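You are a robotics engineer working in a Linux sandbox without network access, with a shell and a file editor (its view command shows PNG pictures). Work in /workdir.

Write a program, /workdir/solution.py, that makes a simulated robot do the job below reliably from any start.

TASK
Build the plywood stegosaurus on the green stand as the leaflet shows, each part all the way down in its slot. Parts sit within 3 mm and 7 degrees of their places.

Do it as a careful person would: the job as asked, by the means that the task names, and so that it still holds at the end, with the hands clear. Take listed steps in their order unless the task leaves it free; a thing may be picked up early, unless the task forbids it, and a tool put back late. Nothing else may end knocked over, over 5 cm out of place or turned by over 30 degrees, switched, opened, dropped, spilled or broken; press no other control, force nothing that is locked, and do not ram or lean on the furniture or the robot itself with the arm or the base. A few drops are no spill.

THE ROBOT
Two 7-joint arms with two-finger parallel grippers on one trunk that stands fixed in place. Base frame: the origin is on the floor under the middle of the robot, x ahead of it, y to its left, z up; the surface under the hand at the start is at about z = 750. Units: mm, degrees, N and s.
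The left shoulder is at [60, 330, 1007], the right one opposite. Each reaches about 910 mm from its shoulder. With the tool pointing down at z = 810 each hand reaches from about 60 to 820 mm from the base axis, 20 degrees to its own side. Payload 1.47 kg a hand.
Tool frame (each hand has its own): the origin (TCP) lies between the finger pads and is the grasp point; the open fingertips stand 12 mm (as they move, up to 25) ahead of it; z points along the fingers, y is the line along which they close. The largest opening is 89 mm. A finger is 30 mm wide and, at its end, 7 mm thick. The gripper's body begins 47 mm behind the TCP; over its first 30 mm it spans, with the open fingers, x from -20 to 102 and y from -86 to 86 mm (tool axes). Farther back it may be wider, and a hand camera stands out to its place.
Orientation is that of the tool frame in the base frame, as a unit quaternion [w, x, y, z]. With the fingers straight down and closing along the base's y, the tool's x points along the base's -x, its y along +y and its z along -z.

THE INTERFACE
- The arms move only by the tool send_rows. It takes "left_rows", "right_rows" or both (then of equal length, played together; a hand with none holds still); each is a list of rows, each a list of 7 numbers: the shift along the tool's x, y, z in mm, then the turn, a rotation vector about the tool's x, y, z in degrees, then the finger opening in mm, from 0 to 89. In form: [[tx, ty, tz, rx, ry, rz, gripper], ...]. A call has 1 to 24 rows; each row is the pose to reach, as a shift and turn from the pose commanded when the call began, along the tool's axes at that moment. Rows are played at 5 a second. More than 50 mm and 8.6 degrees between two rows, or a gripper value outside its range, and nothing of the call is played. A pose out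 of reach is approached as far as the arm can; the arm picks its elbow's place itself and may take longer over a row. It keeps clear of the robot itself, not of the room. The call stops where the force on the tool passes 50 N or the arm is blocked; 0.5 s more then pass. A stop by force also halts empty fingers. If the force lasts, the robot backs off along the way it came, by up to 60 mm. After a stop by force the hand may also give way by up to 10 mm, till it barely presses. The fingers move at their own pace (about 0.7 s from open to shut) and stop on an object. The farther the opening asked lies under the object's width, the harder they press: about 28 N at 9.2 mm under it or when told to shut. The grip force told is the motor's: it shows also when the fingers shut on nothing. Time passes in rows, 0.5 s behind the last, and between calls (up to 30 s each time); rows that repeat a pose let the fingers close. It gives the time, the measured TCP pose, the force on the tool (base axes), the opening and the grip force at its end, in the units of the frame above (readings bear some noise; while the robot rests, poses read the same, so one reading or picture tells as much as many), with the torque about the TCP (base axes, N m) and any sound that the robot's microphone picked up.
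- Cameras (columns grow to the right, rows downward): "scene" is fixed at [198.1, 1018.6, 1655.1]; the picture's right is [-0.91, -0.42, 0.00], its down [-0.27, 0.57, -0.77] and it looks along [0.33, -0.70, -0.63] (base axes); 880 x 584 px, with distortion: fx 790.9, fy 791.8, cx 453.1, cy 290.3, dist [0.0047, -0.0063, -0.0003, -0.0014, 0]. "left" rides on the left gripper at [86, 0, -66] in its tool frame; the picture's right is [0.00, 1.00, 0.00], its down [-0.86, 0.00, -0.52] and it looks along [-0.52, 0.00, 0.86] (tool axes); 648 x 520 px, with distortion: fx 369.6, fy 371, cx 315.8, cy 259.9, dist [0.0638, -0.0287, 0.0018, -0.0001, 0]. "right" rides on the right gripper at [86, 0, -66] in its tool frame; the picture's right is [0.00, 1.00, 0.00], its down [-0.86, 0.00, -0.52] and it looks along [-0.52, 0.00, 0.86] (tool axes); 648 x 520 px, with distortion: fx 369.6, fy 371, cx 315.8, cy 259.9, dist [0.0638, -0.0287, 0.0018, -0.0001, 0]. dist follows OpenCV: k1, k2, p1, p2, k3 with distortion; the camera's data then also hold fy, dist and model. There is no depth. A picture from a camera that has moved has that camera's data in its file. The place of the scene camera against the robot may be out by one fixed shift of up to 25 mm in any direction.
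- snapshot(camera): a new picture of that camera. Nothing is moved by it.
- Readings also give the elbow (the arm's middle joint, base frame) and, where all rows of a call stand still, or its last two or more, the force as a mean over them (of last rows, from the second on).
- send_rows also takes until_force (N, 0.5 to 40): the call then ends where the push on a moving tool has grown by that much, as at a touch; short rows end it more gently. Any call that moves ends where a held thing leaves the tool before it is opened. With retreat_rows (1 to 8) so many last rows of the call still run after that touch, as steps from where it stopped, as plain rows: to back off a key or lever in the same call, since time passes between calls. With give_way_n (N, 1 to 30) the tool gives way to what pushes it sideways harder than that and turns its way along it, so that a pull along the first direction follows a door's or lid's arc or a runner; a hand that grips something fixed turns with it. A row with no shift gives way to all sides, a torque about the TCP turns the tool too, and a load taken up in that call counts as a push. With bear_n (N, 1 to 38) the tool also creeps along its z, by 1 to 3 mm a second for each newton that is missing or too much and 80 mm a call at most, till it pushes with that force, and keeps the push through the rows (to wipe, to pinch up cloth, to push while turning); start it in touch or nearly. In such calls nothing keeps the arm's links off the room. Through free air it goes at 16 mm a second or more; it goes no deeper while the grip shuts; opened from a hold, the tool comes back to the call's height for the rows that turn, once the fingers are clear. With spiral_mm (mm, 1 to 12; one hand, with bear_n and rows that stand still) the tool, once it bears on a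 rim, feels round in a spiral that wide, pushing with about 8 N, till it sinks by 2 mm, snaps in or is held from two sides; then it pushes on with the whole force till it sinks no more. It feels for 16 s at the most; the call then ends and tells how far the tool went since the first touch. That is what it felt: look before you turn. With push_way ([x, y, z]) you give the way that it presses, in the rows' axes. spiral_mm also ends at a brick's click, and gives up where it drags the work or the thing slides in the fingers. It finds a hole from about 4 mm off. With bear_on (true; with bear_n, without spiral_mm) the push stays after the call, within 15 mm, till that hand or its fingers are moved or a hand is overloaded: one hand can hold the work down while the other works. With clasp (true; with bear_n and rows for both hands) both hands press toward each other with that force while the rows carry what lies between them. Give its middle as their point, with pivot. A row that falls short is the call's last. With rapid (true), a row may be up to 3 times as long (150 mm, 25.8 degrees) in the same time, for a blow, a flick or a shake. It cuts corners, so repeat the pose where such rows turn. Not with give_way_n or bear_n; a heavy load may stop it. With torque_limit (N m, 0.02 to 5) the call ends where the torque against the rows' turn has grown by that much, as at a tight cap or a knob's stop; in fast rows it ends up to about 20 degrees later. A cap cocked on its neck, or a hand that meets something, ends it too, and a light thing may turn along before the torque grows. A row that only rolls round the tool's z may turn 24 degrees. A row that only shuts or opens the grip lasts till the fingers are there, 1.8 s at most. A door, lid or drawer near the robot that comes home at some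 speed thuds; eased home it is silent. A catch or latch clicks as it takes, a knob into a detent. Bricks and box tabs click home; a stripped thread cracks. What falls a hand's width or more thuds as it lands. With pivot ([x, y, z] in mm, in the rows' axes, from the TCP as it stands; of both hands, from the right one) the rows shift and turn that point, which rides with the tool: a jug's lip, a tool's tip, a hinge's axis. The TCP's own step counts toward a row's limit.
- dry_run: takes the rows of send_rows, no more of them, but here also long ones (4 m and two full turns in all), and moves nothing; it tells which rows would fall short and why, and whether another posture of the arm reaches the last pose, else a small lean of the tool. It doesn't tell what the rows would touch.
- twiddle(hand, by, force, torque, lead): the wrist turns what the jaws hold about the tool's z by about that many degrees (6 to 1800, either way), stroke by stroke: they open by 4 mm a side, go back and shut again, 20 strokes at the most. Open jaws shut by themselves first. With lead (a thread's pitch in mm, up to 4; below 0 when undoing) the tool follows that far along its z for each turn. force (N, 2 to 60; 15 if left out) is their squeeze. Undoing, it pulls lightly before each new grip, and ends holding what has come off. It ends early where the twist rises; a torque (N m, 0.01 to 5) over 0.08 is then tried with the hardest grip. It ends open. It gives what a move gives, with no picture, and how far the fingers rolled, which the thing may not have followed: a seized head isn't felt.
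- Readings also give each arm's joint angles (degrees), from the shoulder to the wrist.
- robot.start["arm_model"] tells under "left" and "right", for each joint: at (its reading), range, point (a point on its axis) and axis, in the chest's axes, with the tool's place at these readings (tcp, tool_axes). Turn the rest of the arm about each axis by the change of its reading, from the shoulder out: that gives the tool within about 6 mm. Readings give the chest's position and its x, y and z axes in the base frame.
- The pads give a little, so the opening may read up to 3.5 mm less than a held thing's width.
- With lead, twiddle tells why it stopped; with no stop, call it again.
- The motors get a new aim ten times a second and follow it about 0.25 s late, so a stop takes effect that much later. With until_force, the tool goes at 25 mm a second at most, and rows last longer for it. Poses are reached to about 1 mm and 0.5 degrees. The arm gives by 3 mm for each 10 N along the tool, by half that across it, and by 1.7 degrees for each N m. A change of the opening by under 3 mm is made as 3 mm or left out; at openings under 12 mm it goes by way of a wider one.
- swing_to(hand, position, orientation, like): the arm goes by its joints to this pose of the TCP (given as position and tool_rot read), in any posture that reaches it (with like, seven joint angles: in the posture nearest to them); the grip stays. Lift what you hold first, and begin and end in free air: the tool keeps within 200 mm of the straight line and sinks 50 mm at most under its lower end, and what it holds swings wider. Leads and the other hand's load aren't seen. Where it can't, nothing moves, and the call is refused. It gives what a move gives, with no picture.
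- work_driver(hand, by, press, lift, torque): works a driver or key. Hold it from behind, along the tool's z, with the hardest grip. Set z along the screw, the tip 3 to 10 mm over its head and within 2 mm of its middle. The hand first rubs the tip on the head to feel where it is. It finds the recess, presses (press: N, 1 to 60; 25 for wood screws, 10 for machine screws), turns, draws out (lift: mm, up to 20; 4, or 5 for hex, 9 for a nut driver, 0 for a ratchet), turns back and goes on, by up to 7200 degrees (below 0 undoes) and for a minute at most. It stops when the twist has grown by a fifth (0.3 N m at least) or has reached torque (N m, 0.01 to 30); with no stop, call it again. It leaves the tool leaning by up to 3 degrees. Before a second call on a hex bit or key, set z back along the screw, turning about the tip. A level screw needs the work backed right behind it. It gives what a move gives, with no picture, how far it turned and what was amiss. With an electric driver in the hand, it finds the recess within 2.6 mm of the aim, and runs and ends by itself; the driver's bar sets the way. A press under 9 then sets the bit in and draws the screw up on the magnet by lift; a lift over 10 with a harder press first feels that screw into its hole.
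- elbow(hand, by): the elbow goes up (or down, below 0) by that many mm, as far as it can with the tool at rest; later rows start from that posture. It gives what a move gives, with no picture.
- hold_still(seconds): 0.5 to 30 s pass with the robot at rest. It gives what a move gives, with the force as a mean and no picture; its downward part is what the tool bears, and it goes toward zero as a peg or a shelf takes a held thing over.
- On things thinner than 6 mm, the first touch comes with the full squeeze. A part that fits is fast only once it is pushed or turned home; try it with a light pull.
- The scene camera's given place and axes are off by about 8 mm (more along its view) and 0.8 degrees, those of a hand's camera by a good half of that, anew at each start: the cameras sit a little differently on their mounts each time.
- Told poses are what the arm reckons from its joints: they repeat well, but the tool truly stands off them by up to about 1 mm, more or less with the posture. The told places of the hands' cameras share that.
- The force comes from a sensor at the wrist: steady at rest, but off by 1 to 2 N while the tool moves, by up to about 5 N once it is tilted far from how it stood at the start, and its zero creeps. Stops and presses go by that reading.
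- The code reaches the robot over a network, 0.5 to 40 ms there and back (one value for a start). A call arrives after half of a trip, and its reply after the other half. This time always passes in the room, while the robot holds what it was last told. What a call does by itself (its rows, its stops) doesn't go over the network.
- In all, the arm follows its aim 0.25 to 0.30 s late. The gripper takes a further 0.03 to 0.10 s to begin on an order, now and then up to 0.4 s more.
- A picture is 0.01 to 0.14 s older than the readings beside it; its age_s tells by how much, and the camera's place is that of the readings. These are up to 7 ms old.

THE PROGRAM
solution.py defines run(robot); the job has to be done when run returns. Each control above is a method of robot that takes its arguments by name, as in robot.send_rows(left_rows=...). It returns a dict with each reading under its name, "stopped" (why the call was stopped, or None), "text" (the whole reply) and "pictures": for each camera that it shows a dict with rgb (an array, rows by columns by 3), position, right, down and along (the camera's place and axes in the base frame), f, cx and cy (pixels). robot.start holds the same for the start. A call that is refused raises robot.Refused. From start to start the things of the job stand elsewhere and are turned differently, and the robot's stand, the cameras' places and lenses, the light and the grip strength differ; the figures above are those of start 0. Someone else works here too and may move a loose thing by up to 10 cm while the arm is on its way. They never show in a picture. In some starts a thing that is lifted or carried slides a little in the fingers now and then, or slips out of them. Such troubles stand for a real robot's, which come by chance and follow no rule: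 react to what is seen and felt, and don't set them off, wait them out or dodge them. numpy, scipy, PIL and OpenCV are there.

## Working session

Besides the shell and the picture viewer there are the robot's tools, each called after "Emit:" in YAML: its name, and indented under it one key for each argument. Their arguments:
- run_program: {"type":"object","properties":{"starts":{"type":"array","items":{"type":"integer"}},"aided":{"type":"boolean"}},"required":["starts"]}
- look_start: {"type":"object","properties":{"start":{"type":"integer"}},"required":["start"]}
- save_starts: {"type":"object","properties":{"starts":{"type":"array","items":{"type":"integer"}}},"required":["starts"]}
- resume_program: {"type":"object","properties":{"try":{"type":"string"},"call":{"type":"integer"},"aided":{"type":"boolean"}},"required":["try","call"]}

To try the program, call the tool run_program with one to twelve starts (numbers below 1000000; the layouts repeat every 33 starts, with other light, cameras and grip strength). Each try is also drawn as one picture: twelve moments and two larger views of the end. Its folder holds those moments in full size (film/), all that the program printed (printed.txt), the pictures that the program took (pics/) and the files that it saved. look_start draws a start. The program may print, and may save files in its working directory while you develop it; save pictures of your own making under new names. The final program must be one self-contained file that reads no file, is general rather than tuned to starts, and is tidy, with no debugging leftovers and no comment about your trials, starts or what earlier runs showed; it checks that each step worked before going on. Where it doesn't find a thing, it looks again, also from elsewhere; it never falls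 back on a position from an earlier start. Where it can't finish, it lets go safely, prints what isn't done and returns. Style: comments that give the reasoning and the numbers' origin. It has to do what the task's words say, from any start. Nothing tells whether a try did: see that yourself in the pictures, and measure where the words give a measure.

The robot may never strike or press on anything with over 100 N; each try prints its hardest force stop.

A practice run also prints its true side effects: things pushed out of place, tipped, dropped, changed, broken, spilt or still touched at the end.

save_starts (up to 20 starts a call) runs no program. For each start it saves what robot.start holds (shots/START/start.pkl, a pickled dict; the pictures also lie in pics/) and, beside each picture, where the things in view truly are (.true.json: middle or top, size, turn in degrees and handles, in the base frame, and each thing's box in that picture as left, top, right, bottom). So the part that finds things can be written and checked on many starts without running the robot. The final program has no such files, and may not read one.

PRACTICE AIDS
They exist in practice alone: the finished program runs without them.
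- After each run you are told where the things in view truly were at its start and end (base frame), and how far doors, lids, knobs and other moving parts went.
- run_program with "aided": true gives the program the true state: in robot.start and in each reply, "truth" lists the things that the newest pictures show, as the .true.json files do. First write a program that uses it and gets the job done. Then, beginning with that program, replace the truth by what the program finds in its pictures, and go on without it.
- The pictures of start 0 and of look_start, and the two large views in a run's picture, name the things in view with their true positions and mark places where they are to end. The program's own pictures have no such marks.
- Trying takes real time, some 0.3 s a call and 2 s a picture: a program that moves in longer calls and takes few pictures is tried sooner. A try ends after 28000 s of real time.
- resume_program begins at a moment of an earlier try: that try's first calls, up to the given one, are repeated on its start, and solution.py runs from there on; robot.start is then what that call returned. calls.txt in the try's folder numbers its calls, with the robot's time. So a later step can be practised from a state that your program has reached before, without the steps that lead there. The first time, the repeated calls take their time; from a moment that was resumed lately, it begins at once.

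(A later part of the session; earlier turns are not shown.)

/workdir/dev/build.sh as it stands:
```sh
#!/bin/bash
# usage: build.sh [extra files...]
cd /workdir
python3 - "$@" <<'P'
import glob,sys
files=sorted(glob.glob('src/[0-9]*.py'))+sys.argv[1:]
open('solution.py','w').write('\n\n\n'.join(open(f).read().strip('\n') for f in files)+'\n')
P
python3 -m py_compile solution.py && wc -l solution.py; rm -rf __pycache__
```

View /workdir/pics/a.png

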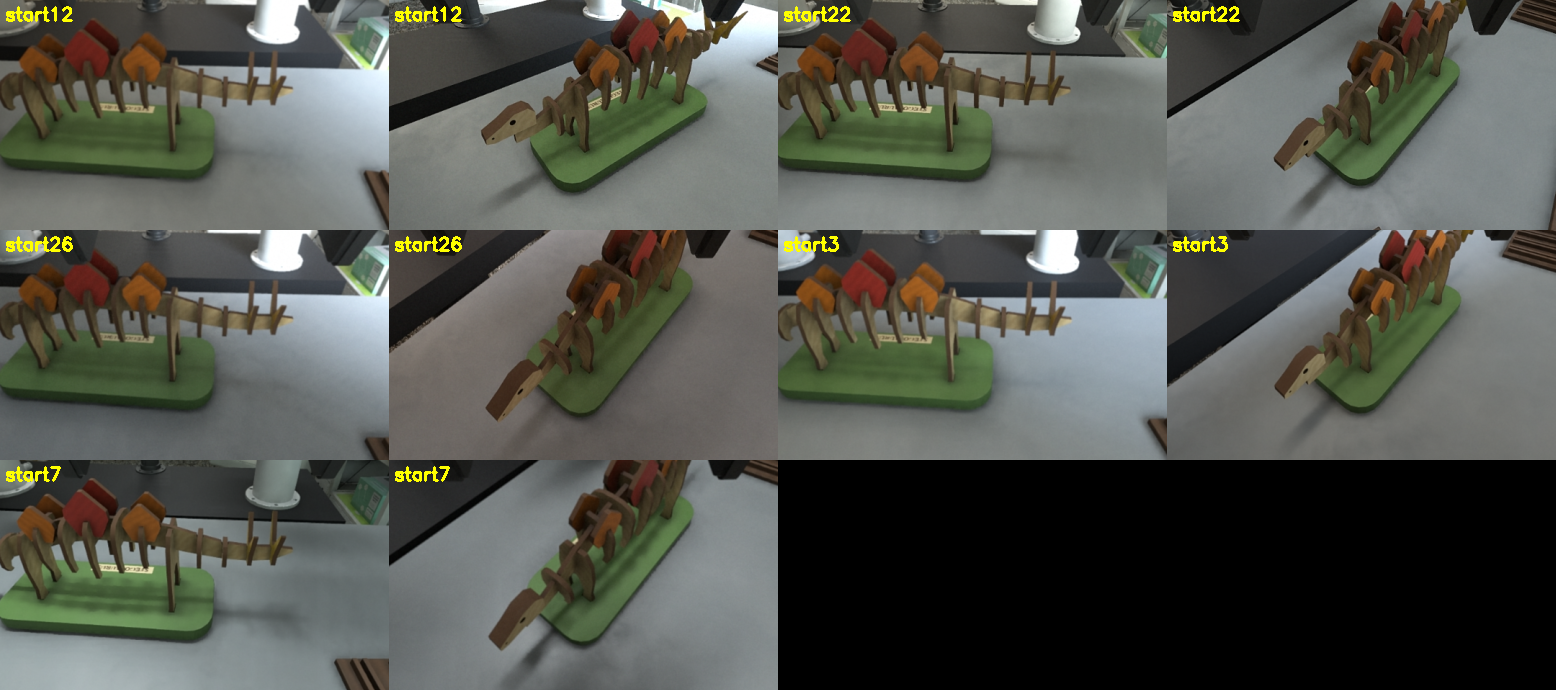

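```bash
cd /workdir && dev/build.sh && awk 'length>116' solution.py | wc -l && sed -n 1,450p solution.py
```

```text
2509 solution.py
0
"""Builds the plywood stegosaurus on its green stand, in the leaflet's order.

Everything on the table is known by its shape and is found by fitting that shape's edges to the
pictures of the two hand cameras. The stand is first pushed to where both hands reach it. Then each
part is checked where it stands, taken by its faces, lined up over its slot by sight, eased down,
let go and measured. A part that slips or isn't in its place is searched for and taken again, if
need be by way of the other hand. At the end the whole model is measured once more.

Units are mm, degrees, N and s. Poses are in the robot's base frame unless a comment says otherwise.
"""

import contextlib
import copy
import functools
import heapq
import itertools

import cv2
import numpy as np
from scipy import ndimage
from scipy.spatial import KDTree
from scipy.spatial.distance import cdist
from scipy.spatial.transform import Rotation

# ----------------------------------------------------------------------------------------------
# Poses: 4 x 4 matrices, in mm and degrees
# ----------------------------------------------------------------------------------------------


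def shift(x=0.0, y=0.0, z=0.0):
    pose = np.eye(4)
    pose[:3, 3] = x, y, z
    return pose


def turn(x=0.0, y=0.0, z=0.0):
    """The pose that turns by this rotation vector."""
    pose = np.eye(4)
    pose[:3, :3] = cv2.Rodrigues(np.radians([float(x), float(y), float(z)]))[0]
    return pose


def inverse(pose):
    back = np.eye(4)
    back[:3, :3] = pose[:3, :3].T
    back[:3, 3] = -pose[:3, :3].T @ pose[:3, 3]
    return back


def carry(pose, points):
    """Points given in a frame, as seen from the frame in which its pose is given."""
    return np.asarray(points, float) @ pose[:3, :3].T + pose[:3, 3]


def from_step(step):
    """The pose for six numbers: a shift, then a rotation vector."""
    return shift(*step[:3]) @ turn(*step[3:6])


def to_step(pose):
    return np.r_[pose[:3, 3], Rotation.from_matrix(pose[:3, :3]).as_rotvec(degrees=True)]


def from_axes(position, axes):
    """The pose with these three axes, which are squared up as they come rounded."""
    left, _, right = np.linalg.svd(np.array(axes, float).T)
    pose = shift(*position)
    pose[:3, :3] = left @ right
    return pose


def unit(vectors):
    vectors = np.asarray(vectors, float)
    return vectors / np.maximum(np.linalg.norm(vectors, axis=-1, keepdims=True), 1e-12)


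def wrap(angle):
    return (angle + 180.0) % 360.0 - 180.0


def heading(pose):
    """Where the pose's x axis points, seen from above."""
    return np.degrees(np.arctan2(pose[1, 0], pose[0, 0]))


def distance(a, b):
    """How far two poses are apart, in mm and in degrees."""
    step = to_step(inverse(a) @ b)
    return np.linalg.norm(step[:3]), np.linalg.norm(step[3:])


# ----------------------------------------------------------------------------------------------
# Shapes: everything on the table is made of flat slabs
# ----------------------------------------------------------------------------------------------

# Colours of level, lit surfaces, as multiples of the grey table top's red, green and blue.
PAINTS = {
    "table": (1.0, 1.0, 1.0),
    "wood": (1.49, 1.28, 0.96),
    "edge": (0.68, 0.52, 0.41),
    "rack": (0.59, 0.48, 0.40),
    "green": (0.72, 0.90, 0.57),
    "label": (1.45, 1.35, 1.05),
    "paper": (2.0, 1.9, 1.7),
    "hole": (0.22, 0.28, 0.18),
    "eye": (0.36, 0.27, 0.21),
    "red": (1.30, 0.52, 0.42),
    "orange": (1.40, 0.80, 0.37),
    "yellow": (1.45, 1.15, 0.44),
    "hand": (0.25, 0.25, 0.25),
}
PAINT = {name: number for number, name in enumerate(PAINTS)}
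LOG_PAINTS = np.log(np.array(list(PAINTS.values())))

# A slab's outline lies in the first two axes of its own frame and its thickness along the third.
LEVEL = np.eye(4)  # outline in the body's x and y
UPRIGHT = turn(x=90)  # outline in the body's x and z


def cross2(a, b):
    return a[..., 0] * b[..., 1] - a[..., 1] * b[..., 0]


def rectangle(x0, x1, y0, y1):
    return [(x0, y0), (x1, y0), (x1, y1), (x0, y1)]


def mirrored(half):
    """The whole outline of a symmetrical part from its right half."""
    return list(half) + [(-x, z) for x, z in reversed(half) if x != 0]


class Slab:
    """An outline with a thickness. With none it is a mark on a surface: a label, an eye."""

    def __init__(self, outline, low, high, frame, face, side=None):
        outline = np.array(outline, float)
        if cross2(outline, np.roll(outline, -1, 0)).sum() < 0:
            outline = outline[::-1]
        self.outline, self.low, self.high, self.frame = outline, low, high, frame
        self.face, self.side = PAINT[face], PAINT[side or face]
        self.runs = np.roll(outline, -1, 0) - outline
        self.outward = unit(self.runs[:, ::-1] * (1, -1))
        self.least = np.r_[outline.min(0), low] - 0.01
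        self.most = np.r_[outline.max(0), high] + 0.01

    def corners(self):
        return carry(self.frame, [(*xy, w) for w in (self.low, self.high) for xy in self.outline])

    def rim(self, spacing):
        """Points along the outline."""
        counts = np.ceil(np.linalg.norm(self.runs, axis=1) / spacing).astype(int)
        return np.array([start + run * k / n for start, run, n in zip(self.outline, self.runs, counts)
                         for k in range(n)])

    def grid(self, spacing):
        """Points all over the inside of the outline."""
        points = np.mgrid[self.least[0] + spacing / 2:self.most[0]:spacing,
                          self.least[1] + spacing / 2:self.most[1]:spacing].reshape(2, -1).T
        return points[self.covers(points)]

    def lifted(self, points, levels):
        """Points of the outline's plane at these levels of the thickness, in the body's frame."""
        return carry(self.frame, np.vstack([np.c_[points, np.full(len(points), w)] for w in levels]))

    def dots(self):
        """Points all over the surface, too close for a fingertip to get between them."""
        walls = np.unique(np.linspace(self.low, self.high, int((self.high - self.low) / 10) + 2))
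        return np.vstack([self.lifted(self.rim(4), walls), self.lifted(self.grid(6.5), {self.low, self.high})])

    def edges_facing(self, eye):
        """Both ends of every edge of a face that is turned to the eye (slab's frame)."""
        lit = ((eye[:2] - self.outline) * self.outward).sum(1) > 0
        rims = [np.c_[self.outline, np.full(len(lit), w)] for w in (self.low, self.high)]
        starts, ends = [], []
        for rim, seen in zip(rims, (eye[2] < self.low, eye[2] > self.high)):
            keep = np.full(len(lit), seen) | (lit & (self.high > self.low))
            starts.append(rim[keep])
            ends.append(np.roll(rim, -1, 0)[keep])
        keep = (lit | np.roll(lit, 1)) & (self.high > self.low)
        return np.vstack(starts + [rims[0][keep]]), np.vstack(ends + [rims[1][keep]])

    def covers(self, points):
        """Whether the outline encloses these points."""
        above = self.outline[:, 1] > points[:, 1:2]
        spans = above != np.roll(above, -1, 1)
        left = cross2(self.runs, points[:, None, :2] - self.outline) * self.runs[:, 1] > 0
        return (spans & left).sum(1) % 2 == 1

    def hit(self, eye, rays):
        """The rays that meet the slab, how far along, the paint and the normal there."""
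        rays = np.where(np.abs(rays) < 1e-9, 1e-9, rays)
        a, b = (self.least - eye) / rays, (self.most - eye) / rays
        enter, leave = np.minimum(a, b).max(1), np.maximum(a, b).min(1)
        near = np.flatnonzero((leave > enter) & (leave > 0))
        rays = rays[near]
        far = np.full(len(near), np.inf)
        paint, normal = np.full(len(near), self.face), np.zeros((len(near), 3))
        if len(near) and not self.low <= eye[2] <= self.high:
            upper = eye[2] > self.high
            along = ((self.high if upper else self.low) - eye[2]) / rays[:, 2]
            far = np.where((along > 0) & self.covers(eye + rays * along[:, None]), along, np.inf)
            normal[:, 2] = 1 if upper else -1
        lit = np.flatnonzero(((eye[:2] - self.outline) * self.outward).sum(1) > 0)
        if len(near) and len(lit) and self.high > self.low:
            offset, flat = self.outline[lit] - eye[:2], rays[:, None, :2]
            slant = cross2(flat, self.runs[lit]) + 1e-12
            along, share = cross2(offset, self.runs[lit]) / slant, cross2(offset, flat) / slant
            depth = eye[2] + along * rays[:, 2:]
            along[(along <= 0) | (share < 0) | (share > 1)
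                  | (depth < self.low) | (depth > self.high)] = np.inf
            wall = along.min(1) < far
            far[wall], paint[wall] = along.min(1)[wall], self.side
            normal[wall] = np.c_[self.outward[lit[along.argmin(1)[wall]]], np.zeros(wall.sum())]
        return near, far, paint, normal


def box(x0, x1, y0, y1, z0, z1, paint):
    return Slab(rectangle(x0, x1, y0, y1), z0, z1, LEVEL, paint)


class Body:
    """A rigid thing. Its pose is kept relative to what it rests on or is held by."""

    def __init__(self, name, slabs=(), parent=None, local=np.eye(4)):
        self.name, self.slabs, self.parent, self.local = name, list(slabs), parent, local.copy()

    @property
    def pose(self):
        return self.local if self.parent is None else self.parent.pose @ self.local

    def put(self, pose, parent=None):
        self.parent = parent
        self.local = pose.copy() if parent is None else inverse(parent.pose) @ pose

    def lineage(self):
        return [self] + (self.parent.lineage() if self.parent else [])

    def corners(self):
        return np.vstack([slab.corners() for slab in self.slabs])

    def dots(self):
        return np.vstack([slab.dots() for slab in self.slabs])

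    @property
    def middle(self):
        return carry(self.pose, (self.corners.min(0) + self.corners.max(0)) / 2)


def cast(eye, rays, bodies):
    """What each ray meets first: distance, number of the body (or -1), paint and normal."""
    far, owner = np.full(len(rays), np.inf), np.full(len(rays), -1)
    paint, normal = np.full(len(rays), PAINT["table"]), np.tile([0.0, 0.0, 1.0], (len(rays), 1))
    for number, body in enumerate(bodies):
        pose = body.pose
        for slab in body.slabs:
            frame = pose @ slab.frame
            near, along, colour, facing = slab.hit(carry(inverse(frame), eye), rays @ frame[:3, :3])
            first = along < far[near]
            near = near[first]
            far[near], owner[near], paint[near] = along[first], number, colour[first]
            normal[near] = facing[first] @ frame[:3, :3].T
    return far, owner, paint, normal


# ----------------------------------------------------------------------------------------------
# The kit. All sizes were measured by fitting outlines to close pictures of the parts.
# A part's frame: x across its face, y through its thickness, z up, origin in the middle of its foot.
# ----------------------------------------------------------------------------------------------

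TABLE = 750.0  # the height of the top that everything stands on
PLY = 5.0  # the thickness of all parts but the skull
SLOT = 2.75  # half the width of every slot
MOUTH = 4.25  # half its width at the lead-in, which is 2.6 deep


def foot_slot(mouth, depth):
    """The right half of a slot that is open downward, from its ceiling to its mouth."""
    return [(0, mouth + depth), (SLOT, mouth + depth), (SLOT, mouth + 2.6), (MOUTH, mouth)]


def plate_notch(top):
    """The notch 14 mm beside a rib's middle that takes a back plate, and the rib's crown."""
    return [(16.75, top - 4.8), (16.75, top - 13), (11.25, top - 13), (11.25, top - 2.9),
            (9.75, top - 0.5), (0, top)]


def leg(apart, crotch, hip, top):
    """A leg frame whose 12 mm tabs stand this far from its middle."""
    return [(0, crotch), (apart - 11, crotch - 4.5), (apart - 4, crotch / 2), (apart - 6, 11),
            (apart - 6, 1), (apart - 5, 0), (apart + 5, 0), (apart + 6, 1), (apart + 6, 11),
            (apart + 9, 13), (apart + 6, crotch / 2), (hip, crotch + 8), (hip - 3, top - 14),
            (hip - 11, top), (MOUTH, top), (SLOT, top - 2.6), (SLOT, top - 14), (0, top - 14)]


HALF_OUTLINES = {
    "hind leg": leg(23, 60.5, 30, 115),
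    "foreleg": leg(16, 52.3, 24, 101),
    "long rib": foot_slot(43.1, 11.1) + [(18.1, 42.7), (21.1, 21.1), (19.1, 0), (25.6, 0),
                                         (30.1, 27.9), (29.8, 56.2), (27, 65.9), (20.9, 72.5),
                                         (18.1, 73.6)] + plate_notch(76.4),
    "plain rib": foot_slot(34.1, 11.1) + [(16.1, 33.7), (19.1, 16.8), (17.1, 0), (23.6, 0),
                                          (28.1, 22.1), (27.8, 47), (25.1, 55.9), (19.4, 61.9),
                                          (10.9, 64.8), (0, 65.4)],
    "short rib": foot_slot(25.1, 11.1) + [(14.1, 24.7), (17.1, 12.1), (15.1, 0), (21.6, 0),
                                          (26.1, 17), (25.8, 38.1), (23.5, 47.9),
                                          (17.9, 54.8)] + plate_notch(58.4),
    "wide ring": foot_slot(12, 11.1) + [(8.5, 11.7), (11.6, 5.8), (9.7, 0), (15.6, 0), (20.1, 9),
                                        (19.8, 23.1), (18, 30.9), (14, 36.1), (8, 38.7), (0, 39.3)],
    "narrow ring": foot_slot(6.1, 11.1) + [(5.4, 5.9), (8.7, 2.7), (6.6, 0), (10.8, 0), (15.1, 5.8),
                                           (14.9, 17), (13.4, 23.9), (10.4, 28.5), (5.9, 30.8),
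                                           (0, 31.3)],
    "spike fork": foot_slot(0, 10.1) + [(11, 0), (12, 14.1), (26.1, 48.1), (24.6, 49.2), (4, 22.1),
                                        (0, 21.2)],
    "large plate": foot_slot(0, 10.1) + [(12, 0), (23, 22), (22, 31.2), (2, 52), (0, 52)],
    "small plate": foot_slot(0, 10.1) + [(12, 0), (20, 17.8), (19, 25.2), (2, 42), (0, 42)],
}
FACE_PAINTS = {"spike fork": "yellow", "large plate": "red", "small plate": "orange"}

# The backbone from tail to neck: x, its upper and its lower edge. Notches go half way through.
SPINE = np.array([(-218, 38, 34), (-198, 40, 22), (-172, 39, 19), (-145, 41.8, 19.8),
                  (-116, 50, 24), (-84, 60, 30), (-40, 67, 37), (0, 68, 38), (40, 62, 32),
                  (84, 46, 16), (114, 29, 5), (140, 18, 0), (160, 16, 0)], float)
NOTCHES = (-198, -172, -144, -116, -56, -28, 0, 28, 56, 114)
LEGS_AT = 84  # the two notches in the lower edge, and the holes in the stand
PEG_AT = 152  # the peg on the neck that takes the skull

# The skull's origin is in the mouth of its socket.
SKULL_OUTLINE = [(-14, 0), (30.7, 0), (37.6, 3), (36.6, 9), (20.7, 16), (6.3, 24), (-8, 24), (-15, 16)]
SKULL_THICKNESS = 15.7


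def notch_floor(x):
    return np.interp(x, SPINE[:, 0], SPINE[:, 1:].mean(1))


def spine_edge(column, notches):
    """The upper (column 1) or lower (column 2) edge of the backbone with its notches cut in."""
    inward = -2.6 if column == 1 else 2.6
    points = [(x, z) for x, z in SPINE[:, [0, column]] if min(abs(x - n) for n in notches) > MOUTH]
    for n in notches:
        rim = np.interp(n + np.array([-MOUTH, -SLOT, SLOT, MOUTH]), SPINE[:, 0], SPINE[:, column])
        first = sum(x < n for x, _ in points)
        points[first:first] = [(n - MOUTH, rim[0]), (n - SLOT, rim[1] + inward),
                               (n - SLOT, notch_floor(n)), (n + SLOT, notch_floor(n)),
                               (n + SLOT, rim[2] + inward), (n + MOUTH, rim[3])]
    return points


def arc(x, y, radius, angles):
    return [(x + radius * np.cos(a), y + radius * np.sin(a)) for a in np.radians(angles)]


def part_slabs(kind):
    """The shape of a part. Cut edges are darker than faces, and so is the peg all over."""
    if kind == "backbone":
        outline = spine_edge(2, (-LEGS_AT, LEGS_AT)) + spine_edge(1, NOTCHES)[::-1]
        peg = [(PEG_AT + x, z) for x, z in ((-6, 17.4), (6, 16.2), (6, 29), (4.5, 32), (-4.5, 32), (-6, 29))]
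        return [Slab(outline, -PLY / 2, PLY / 2, UPRIGHT, "wood", "edge"),
                Slab(peg, -PLY / 2, PLY / 2, UPRIGHT, "edge")]
    if kind == "skull":
        half, eye = SKULL_THICKNESS / 2, arc(9.3, 15.7, 3.4, range(0, 360, 45))
        return [Slab(SKULL_OUTLINE, -half, half, UPRIGHT, "wood", "edge")] + [
            Slab(eye, side, side, UPRIGHT, "eye") for side in (-half - 0.1, half + 0.1)]
    return [Slab(mirrored(HALF_OUTLINES[kind]), -PLY / 2, PLY / 2, UPRIGHT,
                 FACE_PAINTS.get(kind, "wood"), "edge")]


def stand_slabs():
    """The stand's frame: x toward the head, origin under its middle. The label is at -y."""
    outline = []
    for quarter, (x, y) in enumerate(((105, 25), (-105, 25), (-105, -25), (105, -25))):
        outline += arc(x, y, 30, 90 * quarter + np.arange(0, 91, 18))
    holes = [rectangle(x - SLOT, x + SLOT, side * y - 6.25, side * y + 6.25)
             for x, y in ((-LEGS_AT, 23), (LEGS_AT, 16)) for side in (-1, 1)]
    return [Slab(outline, 0, 20, LEVEL, "green"),
            Slab(rectangle(-45, 45, -50, -36), 20.1, 20.1, LEVEL, "label")] + [
        Slab(hole, 20.1, 20.1, LEVEL, "hole") for hole in holes]


def rack_slabs(length, width, grooves):
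    """A base 8 mm thick with a pair of rails along x for each groove (its y and its half width)."""
    slabs = [box(-length / 2, length / 2, -width / 2, width / 2, 0, 8, "rack")]
    for y, half in grooves:
        for inner in (y + half, y - half - 4.7):
            slabs.append(box(5 - length / 2, length / 2 - 5, inner, inner + 4.7, 8, 17, "rack"))
    return slabs


def holder_slabs():
    return [box(-110, 110, -30, 30, 0, 8, "rack")] + [
        box(x - 2.4, x + 2.4, -14, 14, 8, top, "rack") for x, top in ((-LEGS_AT, 65), (LEGS_AT, 51))]


def leaflet_slabs(margin=0):
    """An A3 board that leans back by 30 degrees; the origin is under the middle of its lower edge."""
    return [Slab(rectangle(-210 - margin, 210 + margin, 0, 297), 0, 0, shift(z=5.5) @ turn(x=60), "paper")]


# How the kit comes laid out: each rack's shape, and its parts with their x, y and z in it.
RACKS = {
    "bone rack": (rack_slabs(270, 160, [(y, 2.9) for y in (-60, -20, 20, 60)]),
                  [(kind, x, y, 8) for y, row in ((-60, ("short rib", "wide ring", "plain rib")),
                                                  (-20, ("wide ring", "spike fork", "foreleg")),
                                                  (20, ("narrow ring", "short rib", "long rib")),
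                                                  (60, ("spike fork", "plain rib", "hind leg")))
                   for x, kind in zip((-92, 0, 92), row)]),
    "plate rack": (rack_slabs(160, 220, [(70, 2.9), (20, 2.9), (-30, 2.9), (-80, 8.4)]),
                   [("large plate", -40, 70, 8), ("small plate", 40, 70, 8),
                    ("small plate", -40, 20, 8), ("small plate", 40, 20, 8),
                    ("small plate", -40, -30, 8), ("large plate", 40, -30, 8)]),
    "holder": (holder_slabs(), [("backbone", 0, 0, 12)]),
}

LEG_FOOT = 10.0  # the height of the holes' floors
SPINE_BASE = LEG_FOOT + 101 - notch_floor(-LEGS_AT)  # the hind leg's notch ends 101 above its foot


def slot_ceiling(kind):
    return HALF_OUTLINES[kind][0][1]


def leaflet_steps():
    """The build in the leaflet's order: each part, the step that it goes on, and its seat there."""
    steps = [("hind leg", None, shift(-LEGS_AT, 0, LEG_FOOT) @ turn(z=90)),
             ("foreleg", None, shift(LEGS_AT, 0, LEG_FOOT) @ turn(z=90)),
             ("backbone", None, shift(z=SPINE_BASE))]
    for kind, places in (("long rib", [0]), ("plain rib", [28, -28]), ("short rib", [56, -56]),
                         ("wide ring", [114, -116]), ("narrow ring", [-144]), ("spike fork", [-172, -198])):
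        steps += [(kind, 2, shift(x, 0, notch_floor(x) - slot_ceiling(kind)) @ turn(z=90)) for x in places]
    for kind, rib in (("large plate", 3), ("small plate", 6), ("small plate", 7)):
        floor = HALF_OUTLINES[steps[rib][0]][-1][1] - 13
        steps += [(kind, rib, shift(x, 0, floor - slot_ceiling(kind)) @ turn(z=90)) for x in (14, -14)]
    return steps + [("skull", 2, shift(PEG_AT, 0, 19))]  # there the peg meets the end of its socket


# ----------------------------------------------------------------------------------------------
# Vision: the edges of the shapes are laid over a picture and shifted till they match it
# ----------------------------------------------------------------------------------------------

# Log colours are compared as brightness and two hues. Hue counts threefold: shade leaves it alone.
TONES = np.array([[1 / 3, 1 / 3, 1 / 3], [2.1, 0.0, -2.1], [-1.2, 2.4, -1.2]]).T
UPRIGHT_SHADE = 0.65  # an upright face is this much darker (log) than a level one ...
SHADE_RANGE = 0.5  # ... give or take this, by where the light comes from
EDGE_NOISE = 1.0  # px; generous, since the errors of neighbouring samples go together
GAMMA = 2.2  # as in sRGB; a blurred edge lies midway in light, not in pixel values
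```

View /workdir/runs/034_start22/film.png

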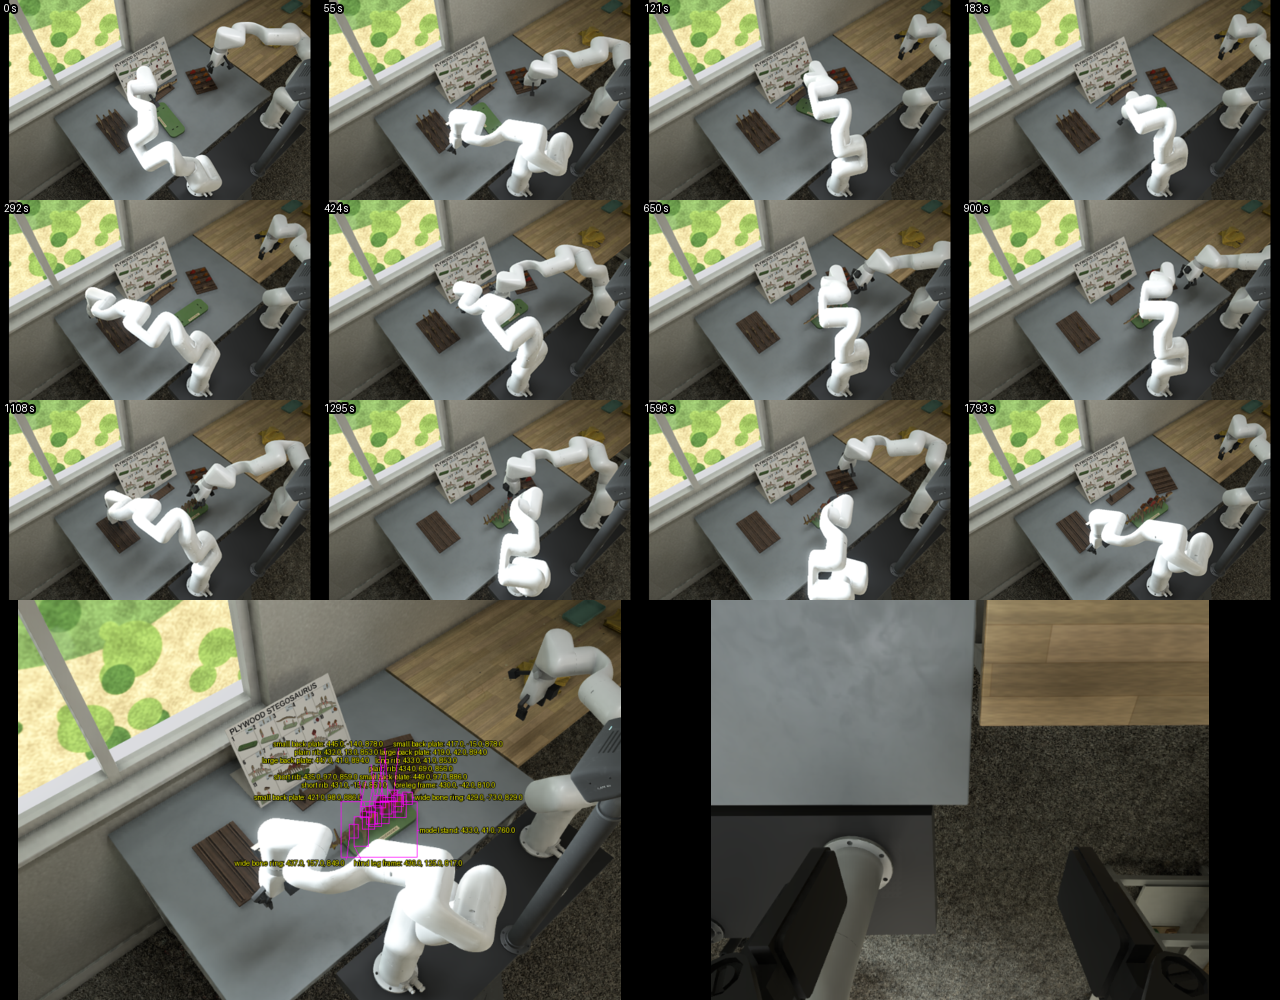

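```bash
cd /workdir && sed -n 450,900p solution.py
```

```text
def camera_pose(picture):
    return from_axes(picture["position"], [picture[axis] for axis in ("right", "down", "along")])


class View:
    """A hand camera's picture, freed of distortion, with the frames that it hangs on.

    told is the tool's pose by the arm's own reckoning, tool where the fit finds it to have been,
    mount the camera on it, and hands are the bodies of the robot that may hide something.
    """

    def __init__(self, picture, told, mount):
        self.told, self.tool, self.mount, self.hands = told, Body("tool", local=told), mount, []
        self.focal = np.array([picture["f"], picture.get("fy", picture["f"])], float)
        self.centre = np.array([picture["cx"], picture["cy"]], float)
        lens = np.array([[self.focal[0], 0, self.centre[0]], [0, self.focal[1], self.centre[1]],
                         [0, 0, 1]])
        self.size = np.array(picture["rgb"].shape[1::-1])
        maps = cv2.initUndistortRectifyMap(lens, np.array(picture.get("dist", [0.0] * 5), float),
                                           None, lens, tuple(self.size), cv2.CV_32FC1)
        self.rgb = cv2.remap(picture["rgb"], *maps, cv2.INTER_CUBIC, borderMode=cv2.BORDER_REPLICATE)
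        self.valid = ((maps[0] > 4) & (maps[0] < self.size[0] - 5)
                      & (maps[1] > 4) & (maps[1] < self.size[1] - 5))

    def enter(self):
        """The camera's pose; one mount serves all views of an arm, so it is hung on this one."""
        self.mount.parent = self.tool
        return self.mount.pose

    def tones(self):
        """The picture as brightness and hues; the offset keeps the grain of dark places down."""
        return cv2.blur(np.log(self.rgb.astype(np.float32) + 8) @ TONES.astype(np.float32), (3, 3))

    def pixels(self, seen):
        """Where points in the camera's frame show."""
        return seen[..., :2] / np.maximum(seen[..., 2:], 1.0) * self.focal + self.centre

    def project(self, points):
        return self.pixels(carry(inverse(self.enter()), points))

    def rays(self, pixels):
        flat = (pixels - self.centre) / self.focal
        return unit(np.c_[flat, np.ones(len(flat))]) @ self.enter()[:3, :3].T

    def shows(self, pixels):
        whole = np.clip(np.rint(pixels), 0, self.size - 1).astype(int)
        return self.valid[whole[..., 1], whole[..., 0]]


def sample(image, pixels):
    pixels = pixels.astype(np.float32)
    return cv2.remap(image, pixels[..., 0], pixels[..., 1], cv2.INTER_LINEAR,
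                     borderMode=cv2.BORDER_REPLICATE)


def lit_as_seen(view, tones, pixels, surfaces):
    """Expected tones, with each surface as bright as the picture shows most of it to be.

    In the shade, plywood may be lighter or darker than its rim or the rack behind it.
    """
    if tones.size:
        excess = sample(view.tones, pixels)[..., 0] - tones[..., 0]
        excess -= np.median(excess)
        for surface in np.unique(surfaces):
            on = surfaces == surface
            tones[on, 0] += np.clip(np.median(excess[on]), -SHADE_RANGE, SHADE_RANGE) * on.sum() / (on.sum() + 1)
    return tones


class Edges:
    """Points along the edges of some bodies that a view should show, with the step in colour."""

    def __init__(self, view, bodies, scene, spacing=4.0):
        self.view, self.bodies = view, list(bodies)
        camera = view.enter()
        owner, local, tangent = self.spread(camera, spacing)
        self.owner, self.local = owner, local
        seen = self.seen()
        pixels = view.pixels(seen)
        across = unit((view.pixels(seen + 0.1 * tangent) - pixels)[:, ::-1] * (1, -1))
        keep = np.flatnonzero((seen[:, 2] > 30) & view.shows(pixels))

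        # Seven rays a point: is it hidden, and how far does one even surface show on each side?
        offsets = np.array([-3.0, -1.7, -0.7, 0.0, 0.7, 1.7, 3.0])
        probes = pixels[keep, None] + offsets[:, None] * across[keep, None]
        others = [body for body in scene if body not in self.bodies]
        far, met, paint, normal = cast(camera[:3, 3], view.rays(probes.reshape(-1, 2)),
                                       self.bodies + others + view.hands)
        far, met, paint, upright = (a.reshape(-1, 7) for a in (far, met, paint, 1 - np.clip(normal[:, 2], 0, 1)))
        tone = (LOG_PAINTS[paint] - UPRIGHT_SHADE * upright[..., None]) @ TONES
        even, wide = (np.abs(tone[:, pair] - tone[:, [2, 4]]).max((1, 2)) < 0.12 for pair in ([1, 5], [0, 6]))
        depth = np.linalg.norm(seen[keep], axis=1)
        good = ((far[:, 3] > depth - 0.5) & (far[:, [2, 4]].min(1) < depth + 8) & even
                & (paint != PAINT["hand"]).all(1))
        sides = np.flatnonzero(good)[:, None], np.where(wide[good, None], (0, 6), (1, 5))
        surfaces = (met * len(PAINTS) + paint) * 3 + np.rint(2 * upright)
        step = np.diff(lit_as_seen(view, tone[sides], probes[sides], surfaces[sides]), axis=1)[:, 0]
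        clear = np.linalg.norm(step, axis=1) > 0.22
        keep, self.step = keep[good][clear], step[clear]
        self.owner, self.local, self.across = owner[keep], local[keep], across[keep]
        # A faint edge may be lost in a shadow, and a close neighbour blurs into it.
        self.trust = np.minimum(np.linalg.norm(self.step, axis=1) / 0.6, 1) * np.where(wide[good][clear], 1, 0.5)
        self.found = self.strength = None

    def spread(self, camera, spacing):
        """Points so many pixels apart along all edges: their body, place on it and direction."""
        owners, places, tangents = [np.zeros(0, int)], [np.zeros((0, 3))], [np.zeros((0, 3))]
        for number, body in enumerate(self.bodies):
            for slab in body.slabs:
                frame = inverse(camera) @ body.pose @ slab.frame
                starts, ends = slab.edges_facing(inverse(frame)[:3, 3])
                a, b = carry(frame, starts), carry(frame, ends)
                length = np.linalg.norm(self.view.pixels(b) - self.view.pixels(a), axis=1)
                length = np.clip(length, 1e-6, 1000)
                counts = np.where(length > 4, np.ceil((length - 3.9) / spacing), 0).astype(int)
                edge = np.repeat(np.arange(len(counts)), counts)
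                index = np.arange(len(edge)) - np.repeat(np.cumsum(counts) - counts, counts)
                share = 0.5 + (index - (counts[edge] - 1) / 2) * spacing / length[edge]
                owners.append(np.full(len(edge), number))
                places.append(carry(slab.frame, starts[edge] + (ends - starts)[edge] * share[:, None]))
                tangents.append(unit(b - a)[edge])
        return np.concatenate(owners), np.vstack(places), np.vstack(tangents)

    def seen(self):
        """The points in the camera's frame, with the bodies where they are now thought to be."""
        back = inverse(self.view.enter())
        poses = np.array([back @ body.pose for body in self.bodies])[self.owner]
        return np.einsum("nij,nj->ni", poses[:, :3, :3], self.local) + poses[:, :3, 3]

    def likeness(self, steps):
        """0 to 1: how well measured colour steps (..., point, 3) agree with the expected ones."""
        size = np.linalg.norm(self.step, axis=1)
        along = np.maximum((steps * self.step).sum(-1) / size, 0)
        agreement = along ** 2 / ((steps ** 2).sum(-1) + 1e-4)
        return agreement * np.tanh(along / (0.5 * size))

    def search(self, reach):
        """Look up to so many pixels across each edge for the best matching colour step."""
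        self.strength, self.found = np.zeros(len(self.owner)), np.zeros((len(self.owner), 2))
        if not len(self.owner):
            return
        pixels = self.view.pixels(self.seen())
        offsets = np.arange(-reach - 4, reach + 4.1, 0.5)
        line = pixels + offsets[:, None, None] * self.across
        along = self.across[:, ::-1] * (1, -1)
        image = self.view.rgb.astype(np.float32)
        strip = sum(sample(image, line + k * along) for k in (-1.2, 0, 1.2)) / 3
        tones = np.log(strip + 8) @ TONES
        likeness = self.likeness(tones[8:] - tones[:-8])[4:-4]

        # The edge lies where the light changes fastest from the one colour to the other.
        light = cv2.GaussianBlur((strip / 255) ** GAMMA, (1, 7), 1.2)
        change = unit(light[8:] - light[:-8])[4:-4]
        slope = light[2:] - light[:-2]
        before, here, after = ((slope[7 + k:len(slope) - 7 + k] * change).sum(-1) for k in (-1, 0, 1))
        offsets = offsets[8:-8]
        merit = likeness * (here >= before) * (here > after) * (here > 0)
        best = (merit * (1 - 0.4 * (offsets[:, None] / reach) ** 2)).argmax(0), np.arange(len(pixels))
        bend = np.minimum(before[best] + after[best] - 2 * here[best], -1e-9)
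        offset = offsets[best[0]] + 0.5 * np.clip((before[best] - after[best]) / (2 * bend), -1, 1)
        self.found = pixels + offset[:, None] * self.across
        self.strength = np.where(merit[best] > 0.2, merit[best], 0.0)

    def misses(self):
        return ((self.view.pixels(self.seen()) - self.found) * self.across).sum(1)

    def slopes(self, frame):
        """How the misses change with a small step (mm, degrees) of a frame, in its own axes."""
        seen, camera = self.seen(), self.view.enter()
        moved = np.array([frame in body.lineage() for body in self.bodies], float)[self.owner]
        moved -= frame in self.view.mount.lineage()
        scaled = self.across * self.view.focal / seen[:, 2:]
        push = np.c_[scaled, -(scaled * seen[:, :2]).sum(1) / seen[:, 2]] * moved[:, None]
        into = inverse(frame.pose) @ camera
        push = push @ into[:3, :3].T
        return np.c_[push, np.radians(np.cross(carry(into, seen), push))]


class Fit:
    """Moves the free frames till the bodies' edges match the views.

    free maps each frame to how far it may be off (three shifts and three turns in its own axes,
    0 for none). The search across the edges narrows from round to round, by reaches (px).
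    """

    def __init__(self, views, bodies, scene, free, reaches=(8, 4, 2), spacing=4.0):
        self.frames = list(free)
        self.before = [frame.local.copy() for frame in self.frames]
        self.leeway = np.maximum(np.concatenate([free[frame] for frame in self.frames] + [[]]), 1e-4)
        for reach in reaches:
            self.edges = [Edges(view, bodies, scene, spacing) for view in views]
            for edges in self.edges:
                edges.search(reach)
            for width in (0.6, 0.4, 0.3, 0.25) if self.frames else ():
                self.improve(max(width * reach, 0.6))

    def improve(self, width):
        """One Gauss-Newton step; edge points that miss by much more than width (px) drop out."""
        offsets = [to_step(inverse(old) @ frame.local) for old, frame in zip(self.before, self.frames)]
        self.normal = np.diag(self.leeway ** -2.0)
        pull = self.normal @ np.concatenate(offsets)
        for edges in self.edges:
            misses = edges.misses()
            weight = edges.strength * edges.trust / (1 + (misses / width) ** 2) ** 2 / EDGE_NOISE ** 2
            slopes = np.hstack([edges.slopes(frame) for frame in self.frames])
            self.normal += slopes.T @ (slopes * weight[:, None])
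            pull += slopes.T @ (weight * misses)
        steps = -np.linalg.solve(self.normal, pull).reshape(-1, 6)
        for frame, step in zip(self.frames, steps):
            frame.local = frame.local @ from_step(step)

    def count(self, body=None, tolerance=1.2):
        """How many edge points (of one body, or of all) were found in place, and how many should be."""
        found = total = 0.0
        for edges in self.edges:
            weight = edges.trust * (edges.owner == edges.bodies.index(body) if body else 1)
            found += weight @ ((edges.strength > 0) & (np.abs(edges.misses()) < tolerance))
            total += weight.sum()
        return found, total

    def matched(self, body=None, tolerance=1.2):
        """The share that was found; a few points alone make a low share."""
        found, total = self.count(body, tolerance)
        return found / (total + 8)

    def lacks(self, body):
        """Whether a body isn't there, though enough of it would be in view to tell."""
        total = self.count(body)[1]
        return total > 15 and self.matched(body) < min(total / 90, 0.33)

    def undo(self):
        for frame, old in zip(self.frames, self.before):
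            frame.local = old.copy()


# ----------------------------------------------------------------------------------------------
# The arms
# ----------------------------------------------------------------------------------------------

DOWN = turn(y=180)  # the tool pointing down, its camera on the side of the robot
WIDE_OPEN = 89.0
ROWS_PER_SECOND, ROWS_PER_CALL = 5, 24
STRETCH = 641.0  # shoulder to wrist; 649 with a straight elbow, which the arm never quite makes
JOINT_MARGIN = 8.0  # kept from the joints' limits, since the robot picks its elbow's place itself


class Failed(Exception):
    """A step that didn't work out."""


class Chain:
    """An arm's joints, after robot.start["arm_model"]: for planning what it can reach."""

    def __init__(self, model, chest):
        self.at, self.limits = np.array(model["at"]), np.array(model["range"])
        self.points = carry(chest, model["point"])
        self.axes = unit(model["axis"]) @ chest[:3, :3].T
        self.tool = chest @ from_axes(model["tcp"], model["tool_axes"])
        self.shoulder = self.points[0]

    def forward(self, joints):
        """The tool's pose, and a point on each joint's axis and its direction."""
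        moved, points, axes = np.eye(4), np.empty((7, 3)), np.empty((7, 3))
        for k, angle in enumerate(np.radians(joints - self.at)):
            axes[k] = moved[:3, :3] @ self.axes[k]
            points[k] = moved[:3, :3] @ self.points[k] + moved[:3, 3]
            joint = np.eye(4)
            joint[:3, :3] = cv2.Rodrigues(self.axes[k] * angle)[0]
            joint[:3, 3] = self.points[k] - joint[:3, :3] @ self.points[k]
            moved = moved @ joint
        return moved @ self.tool, points, axes

    def solve(self, pose, seed=None):
        """Joint angles for a pose, or None. The third joint stays put, which keeps the elbow up.

        From a seed that is stretched too far already, any step back counts as in reach.
        """
        if np.linalg.norm(carry(pose, (0, 0, -247)) - self.shoulder) > STRETCH + 80:
            return None
        joints = self.rough(pose) if seed is None else np.array(seed, float)
        used, stretches = [0, 1, 3, 4, 5, 6], []
        for _ in range(40):
            tool, points, axes = self.forward(joints)
            stretches.append(np.linalg.norm(points[4] - self.shoulder))
            twist = cv2.Rodrigues(pose[:3, :3] @ tool[:3, :3].T)[0].ravel()
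            miss = np.r_[pose[:3, 3] - tool[:3, 3], 300 * twist]
            if np.abs(miss).max() < 0.3:
                break
            slopes = np.c_[np.cross(axes, tool[:3, 3] - points), 300 * axes][used].T
            step = np.degrees(np.linalg.solve(slopes.T @ slopes + 60 * np.eye(6), slopes.T @ miss))
            joints[used] += step * min(1.0, 25 / np.abs(step).max())
        else:
            return None
        if seed is None:
            joints = wrap(joints)
        bent = stretches[-1] < max(STRETCH, stretches[0] - 1)
        return joints if bent and self.ease(joints) > JOINT_MARGIN else None

    def ease(self, joints):
        """Degrees to the nearest joint limit, or to a straight wrist, at which the arm loses a freedom."""
        return min(*(joints - self.limits[:, 0]), *(self.limits[:, 1] - joints), abs(joints[5]) - 5)

    def rough(self, pose):
        """A half bent arm that faces the pose, with its last joint turned about right."""
        joints = np.array([0.0, 10.0, 0.0, 110.0, 0.0, 80.0, 0.0])
        now = self.forward(joints)[0][:3, 3] - self.shoulder
        goal = carry(pose, (0, 0, -200)) - self.shoulder
        joints[0] = self.axes[0, 2] * wrap(np.degrees(np.arctan2(goal[1], goal[0])
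                                                      - np.arctan2(now[1], now[0])))
        tool, _, axes = self.forward(joints)
        joints[6] = np.degrees(np.arctan2(np.cross(tool[:3, 0], pose[:3, 0]) @ axes[6],
                                          tool[:3, 0] @ pose[:3, 0]))
        return joints


def finger_lead(gap):
    """How far the fingertips stand ahead of the TCP; measured by touching the table."""
    return np.interp(gap, [0, 16, 40, 65, 89], [24.5, 25.4, 24.4, 20.3, 12.2])


def hand_boxes(gap):
    """The hand as boxes in the tool's frame (x, y and z from and to), from pictures of it."""
    tip, inner = finger_lead(gap), gap / 2
    boxes = [(36, 113, -14, 14, -128, -64),  # camera
             (-58, -30, -14, 14, -121, -81),  # socket at the back
             (-31, 31, -53, 53, -90, -45), (-38, 38, -53, 53, -185, -90)]  # housing
    for x, near, far, back, front in ((15, inner, inner + 7, tip - 42, tip),  # pad
                                      (9, inner, inner + 14, tip - 50, tip - 10),
                                      (16, inner, inner + 26, -50, tip - 40),  # links
                                      (8, inner, 53 + 0.4 * gap, -90, -29 - 0.15 * gap)):
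        boxes += [(-x, x, near, far, back, front), (-x, x, -far, -near, back, front)]
    return np.array(boxes, float)


def between(a, b, reach, angle):
    """Poses along the straight way from a to b, at most reach mm and angle degrees apart."""
    step = to_step(inverse(a) @ b)
    count = max(np.linalg.norm(step[:3]) / reach, np.linalg.norm(step[3:]) / angle, 1)
    count = int(np.ceil(count - 1e-6))
    return [a @ from_step(step * k / count) for k in range(1, count + 1)]


class Arm:
    """One arm with its gripper and camera."""

    def __init__(self, robot, side):
        self.robot, self.side, self.other, self.held = robot, side, None, None
        start = robot.start
        chest = from_axes(start["chest position"], start["chest axes"])
        self.chain = Chain(start["arm_model"][side], chest)
        self.tool = Body("tool")  # what a held part rides on
        self.opening = WIDE_OPEN  # as asked; self.gap is as read
        self.reserved = []  # poses, with their joints, that the other arm is to keep clear of
        self.tried = []  # poses at which it has gone for the present part, to try others next
        self.read(start)
        self.mount = Body("mount", local=inverse(self.pose) @ camera_pose(start["pictures"][side]))

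    def read(self, reply):
        """Take in the readings. Fingers that have shut further than on plywood have lost their part."""
        w, *vector = reply[self.side + "_tool_rot"]
        self.pose = shift(*reply[self.side + "_position"])
        self.pose[:3, :3] = Rotation.from_quat([*vector, w]).as_matrix()
        self.tool.local = self.pose
        self.joints = np.array(reply[self.side + "_joint angles"], float)
        self.gap = reply[self.side + "_finger_gap"]
        self.stopped = reply.get("stopped")
        if self.held and self.gap < 1.0:
            part = self.let_go()
            raise Failed(f"the {part.name} slipped out of the fingers")

    def hold(self, part, grip):
        self.held, part.parent, part.local = part, self.tool, inverse(grip)

    def let_go(self):
        """The held part stays behind where it is now, on nothing known."""
        part, self.held = self.held, None
        part.put(part.pose)
        return part

    def reserve(self, *poses):
        """Stay where you are, with room to go to these poses."""
        stations = [(pose, self.chain.solve(pose, self.joints)) for pose in poses]
        self.reserved = [(self.pose, self.joints)] + [each for each in stations if each[1] is not None]

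    def play(self, poses, **options):
        """Play these poses as rows. They count from the measured pose, so errors don't add up."""
        for first in range(0, len(poses), ROWS_PER_CALL):
            back = inverse(self.pose)
            rows = [[*map(float, to_step(back @ pose)), float(self.opening)]
                    for pose in poses[first:first + ROWS_PER_CALL]]
            self.read(self.robot.send_rows(**{self.side + "_rows": rows}, **options))
            if self.stopped or distance(self.pose, poses[first + len(rows) - 1])[0] > 8:
                return False
        return True

    def move(self, *corners, speed=200.0, **options):
        """Go straight from corner to corner, at this speed in mm/s."""
        poses, reach = [], speed / ROWS_PER_SECOND
        for a, b in zip([self.pose, *corners], corners):
            if not np.allclose(a, b):
                poses += between(a, b, reach, min(7.5, reach / 2))
        return self.play(poses, **options)

    def set_fingers(self, opening):
        if opening != self.opening:
            self.opening = opening
            self.play([self.pose])

    def swing(self, pose, joints):
        """Go by the joints. The robot refuses a wide swing, so that is made in two halves."""
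        x, y, z, w = Rotation.from_matrix(pose[:3, :3]).as_quat()
        try:
            self.read(self.robot.swing_to(hand=self.side, position=pose[:3, 3].tolist(),
                                          orientation=[w, x, y, z], like=joints.tolist()))
        except self.robot.Refused:
            half = (self.joints + joints) / 2
            return (np.abs(joints - half).max() > 8 and self.swing(self.chain.forward(half)[0], half)
                    and self.swing(pose, joints))
        return not self.stopped

    def look(self):
        """A picture, once the arm has come to rest."""
        self.read(self.robot.hold_still(seconds=0.5))
        picture = self.robot.snapshot(camera=self.side)["pictures"][self.side]
        view = View(picture, self.pose, self.mount)
        view.hands = [self.shape(view.tool, own=True), self.other.shape(Body("tool", local=self.other.pose))]
        return view

    def shape(self, tool, own=False):
        """The hand as a body, 1 mm too large all round: nothing is measured next to its image."""
        boxes = hand_boxes(self.gap)[1 if own else 0:] + (-1, 1, -1, 1, -1, 1)
        return Body("hand", [box(*sides, "hand") for sides in boxes], tool)

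    def aimed(self, target, away, bearing, elevation, roll=0.0):
        """The tool's pose that puts the camera so far from the target, and so high in that bearing."""
        camera = (shift(*target) @ turn(z=bearing) @ turn(y=90 - elevation) @ shift(z=away)
                  @ turn(x=180) @ turn(z=roll - 90))
        return camera @ inverse(self.mount.local)


# ----------------------------------------------------------------------------------------------
# Getting about: the robot keeps clear neither of the room nor of its other hand, so ways are checked
# ----------------------------------------------------------------------------------------------

LINK_RADIUS = 58.0  # encloses the thickest link
ROOM = 14.0  # kept from everything on the way
ROOM_BETWEEN_HANDS = 25.0  # more, as the arms' model is good to only 6 mm each
CROSSING = TABLE + 195  # the finished model is 170 high
```

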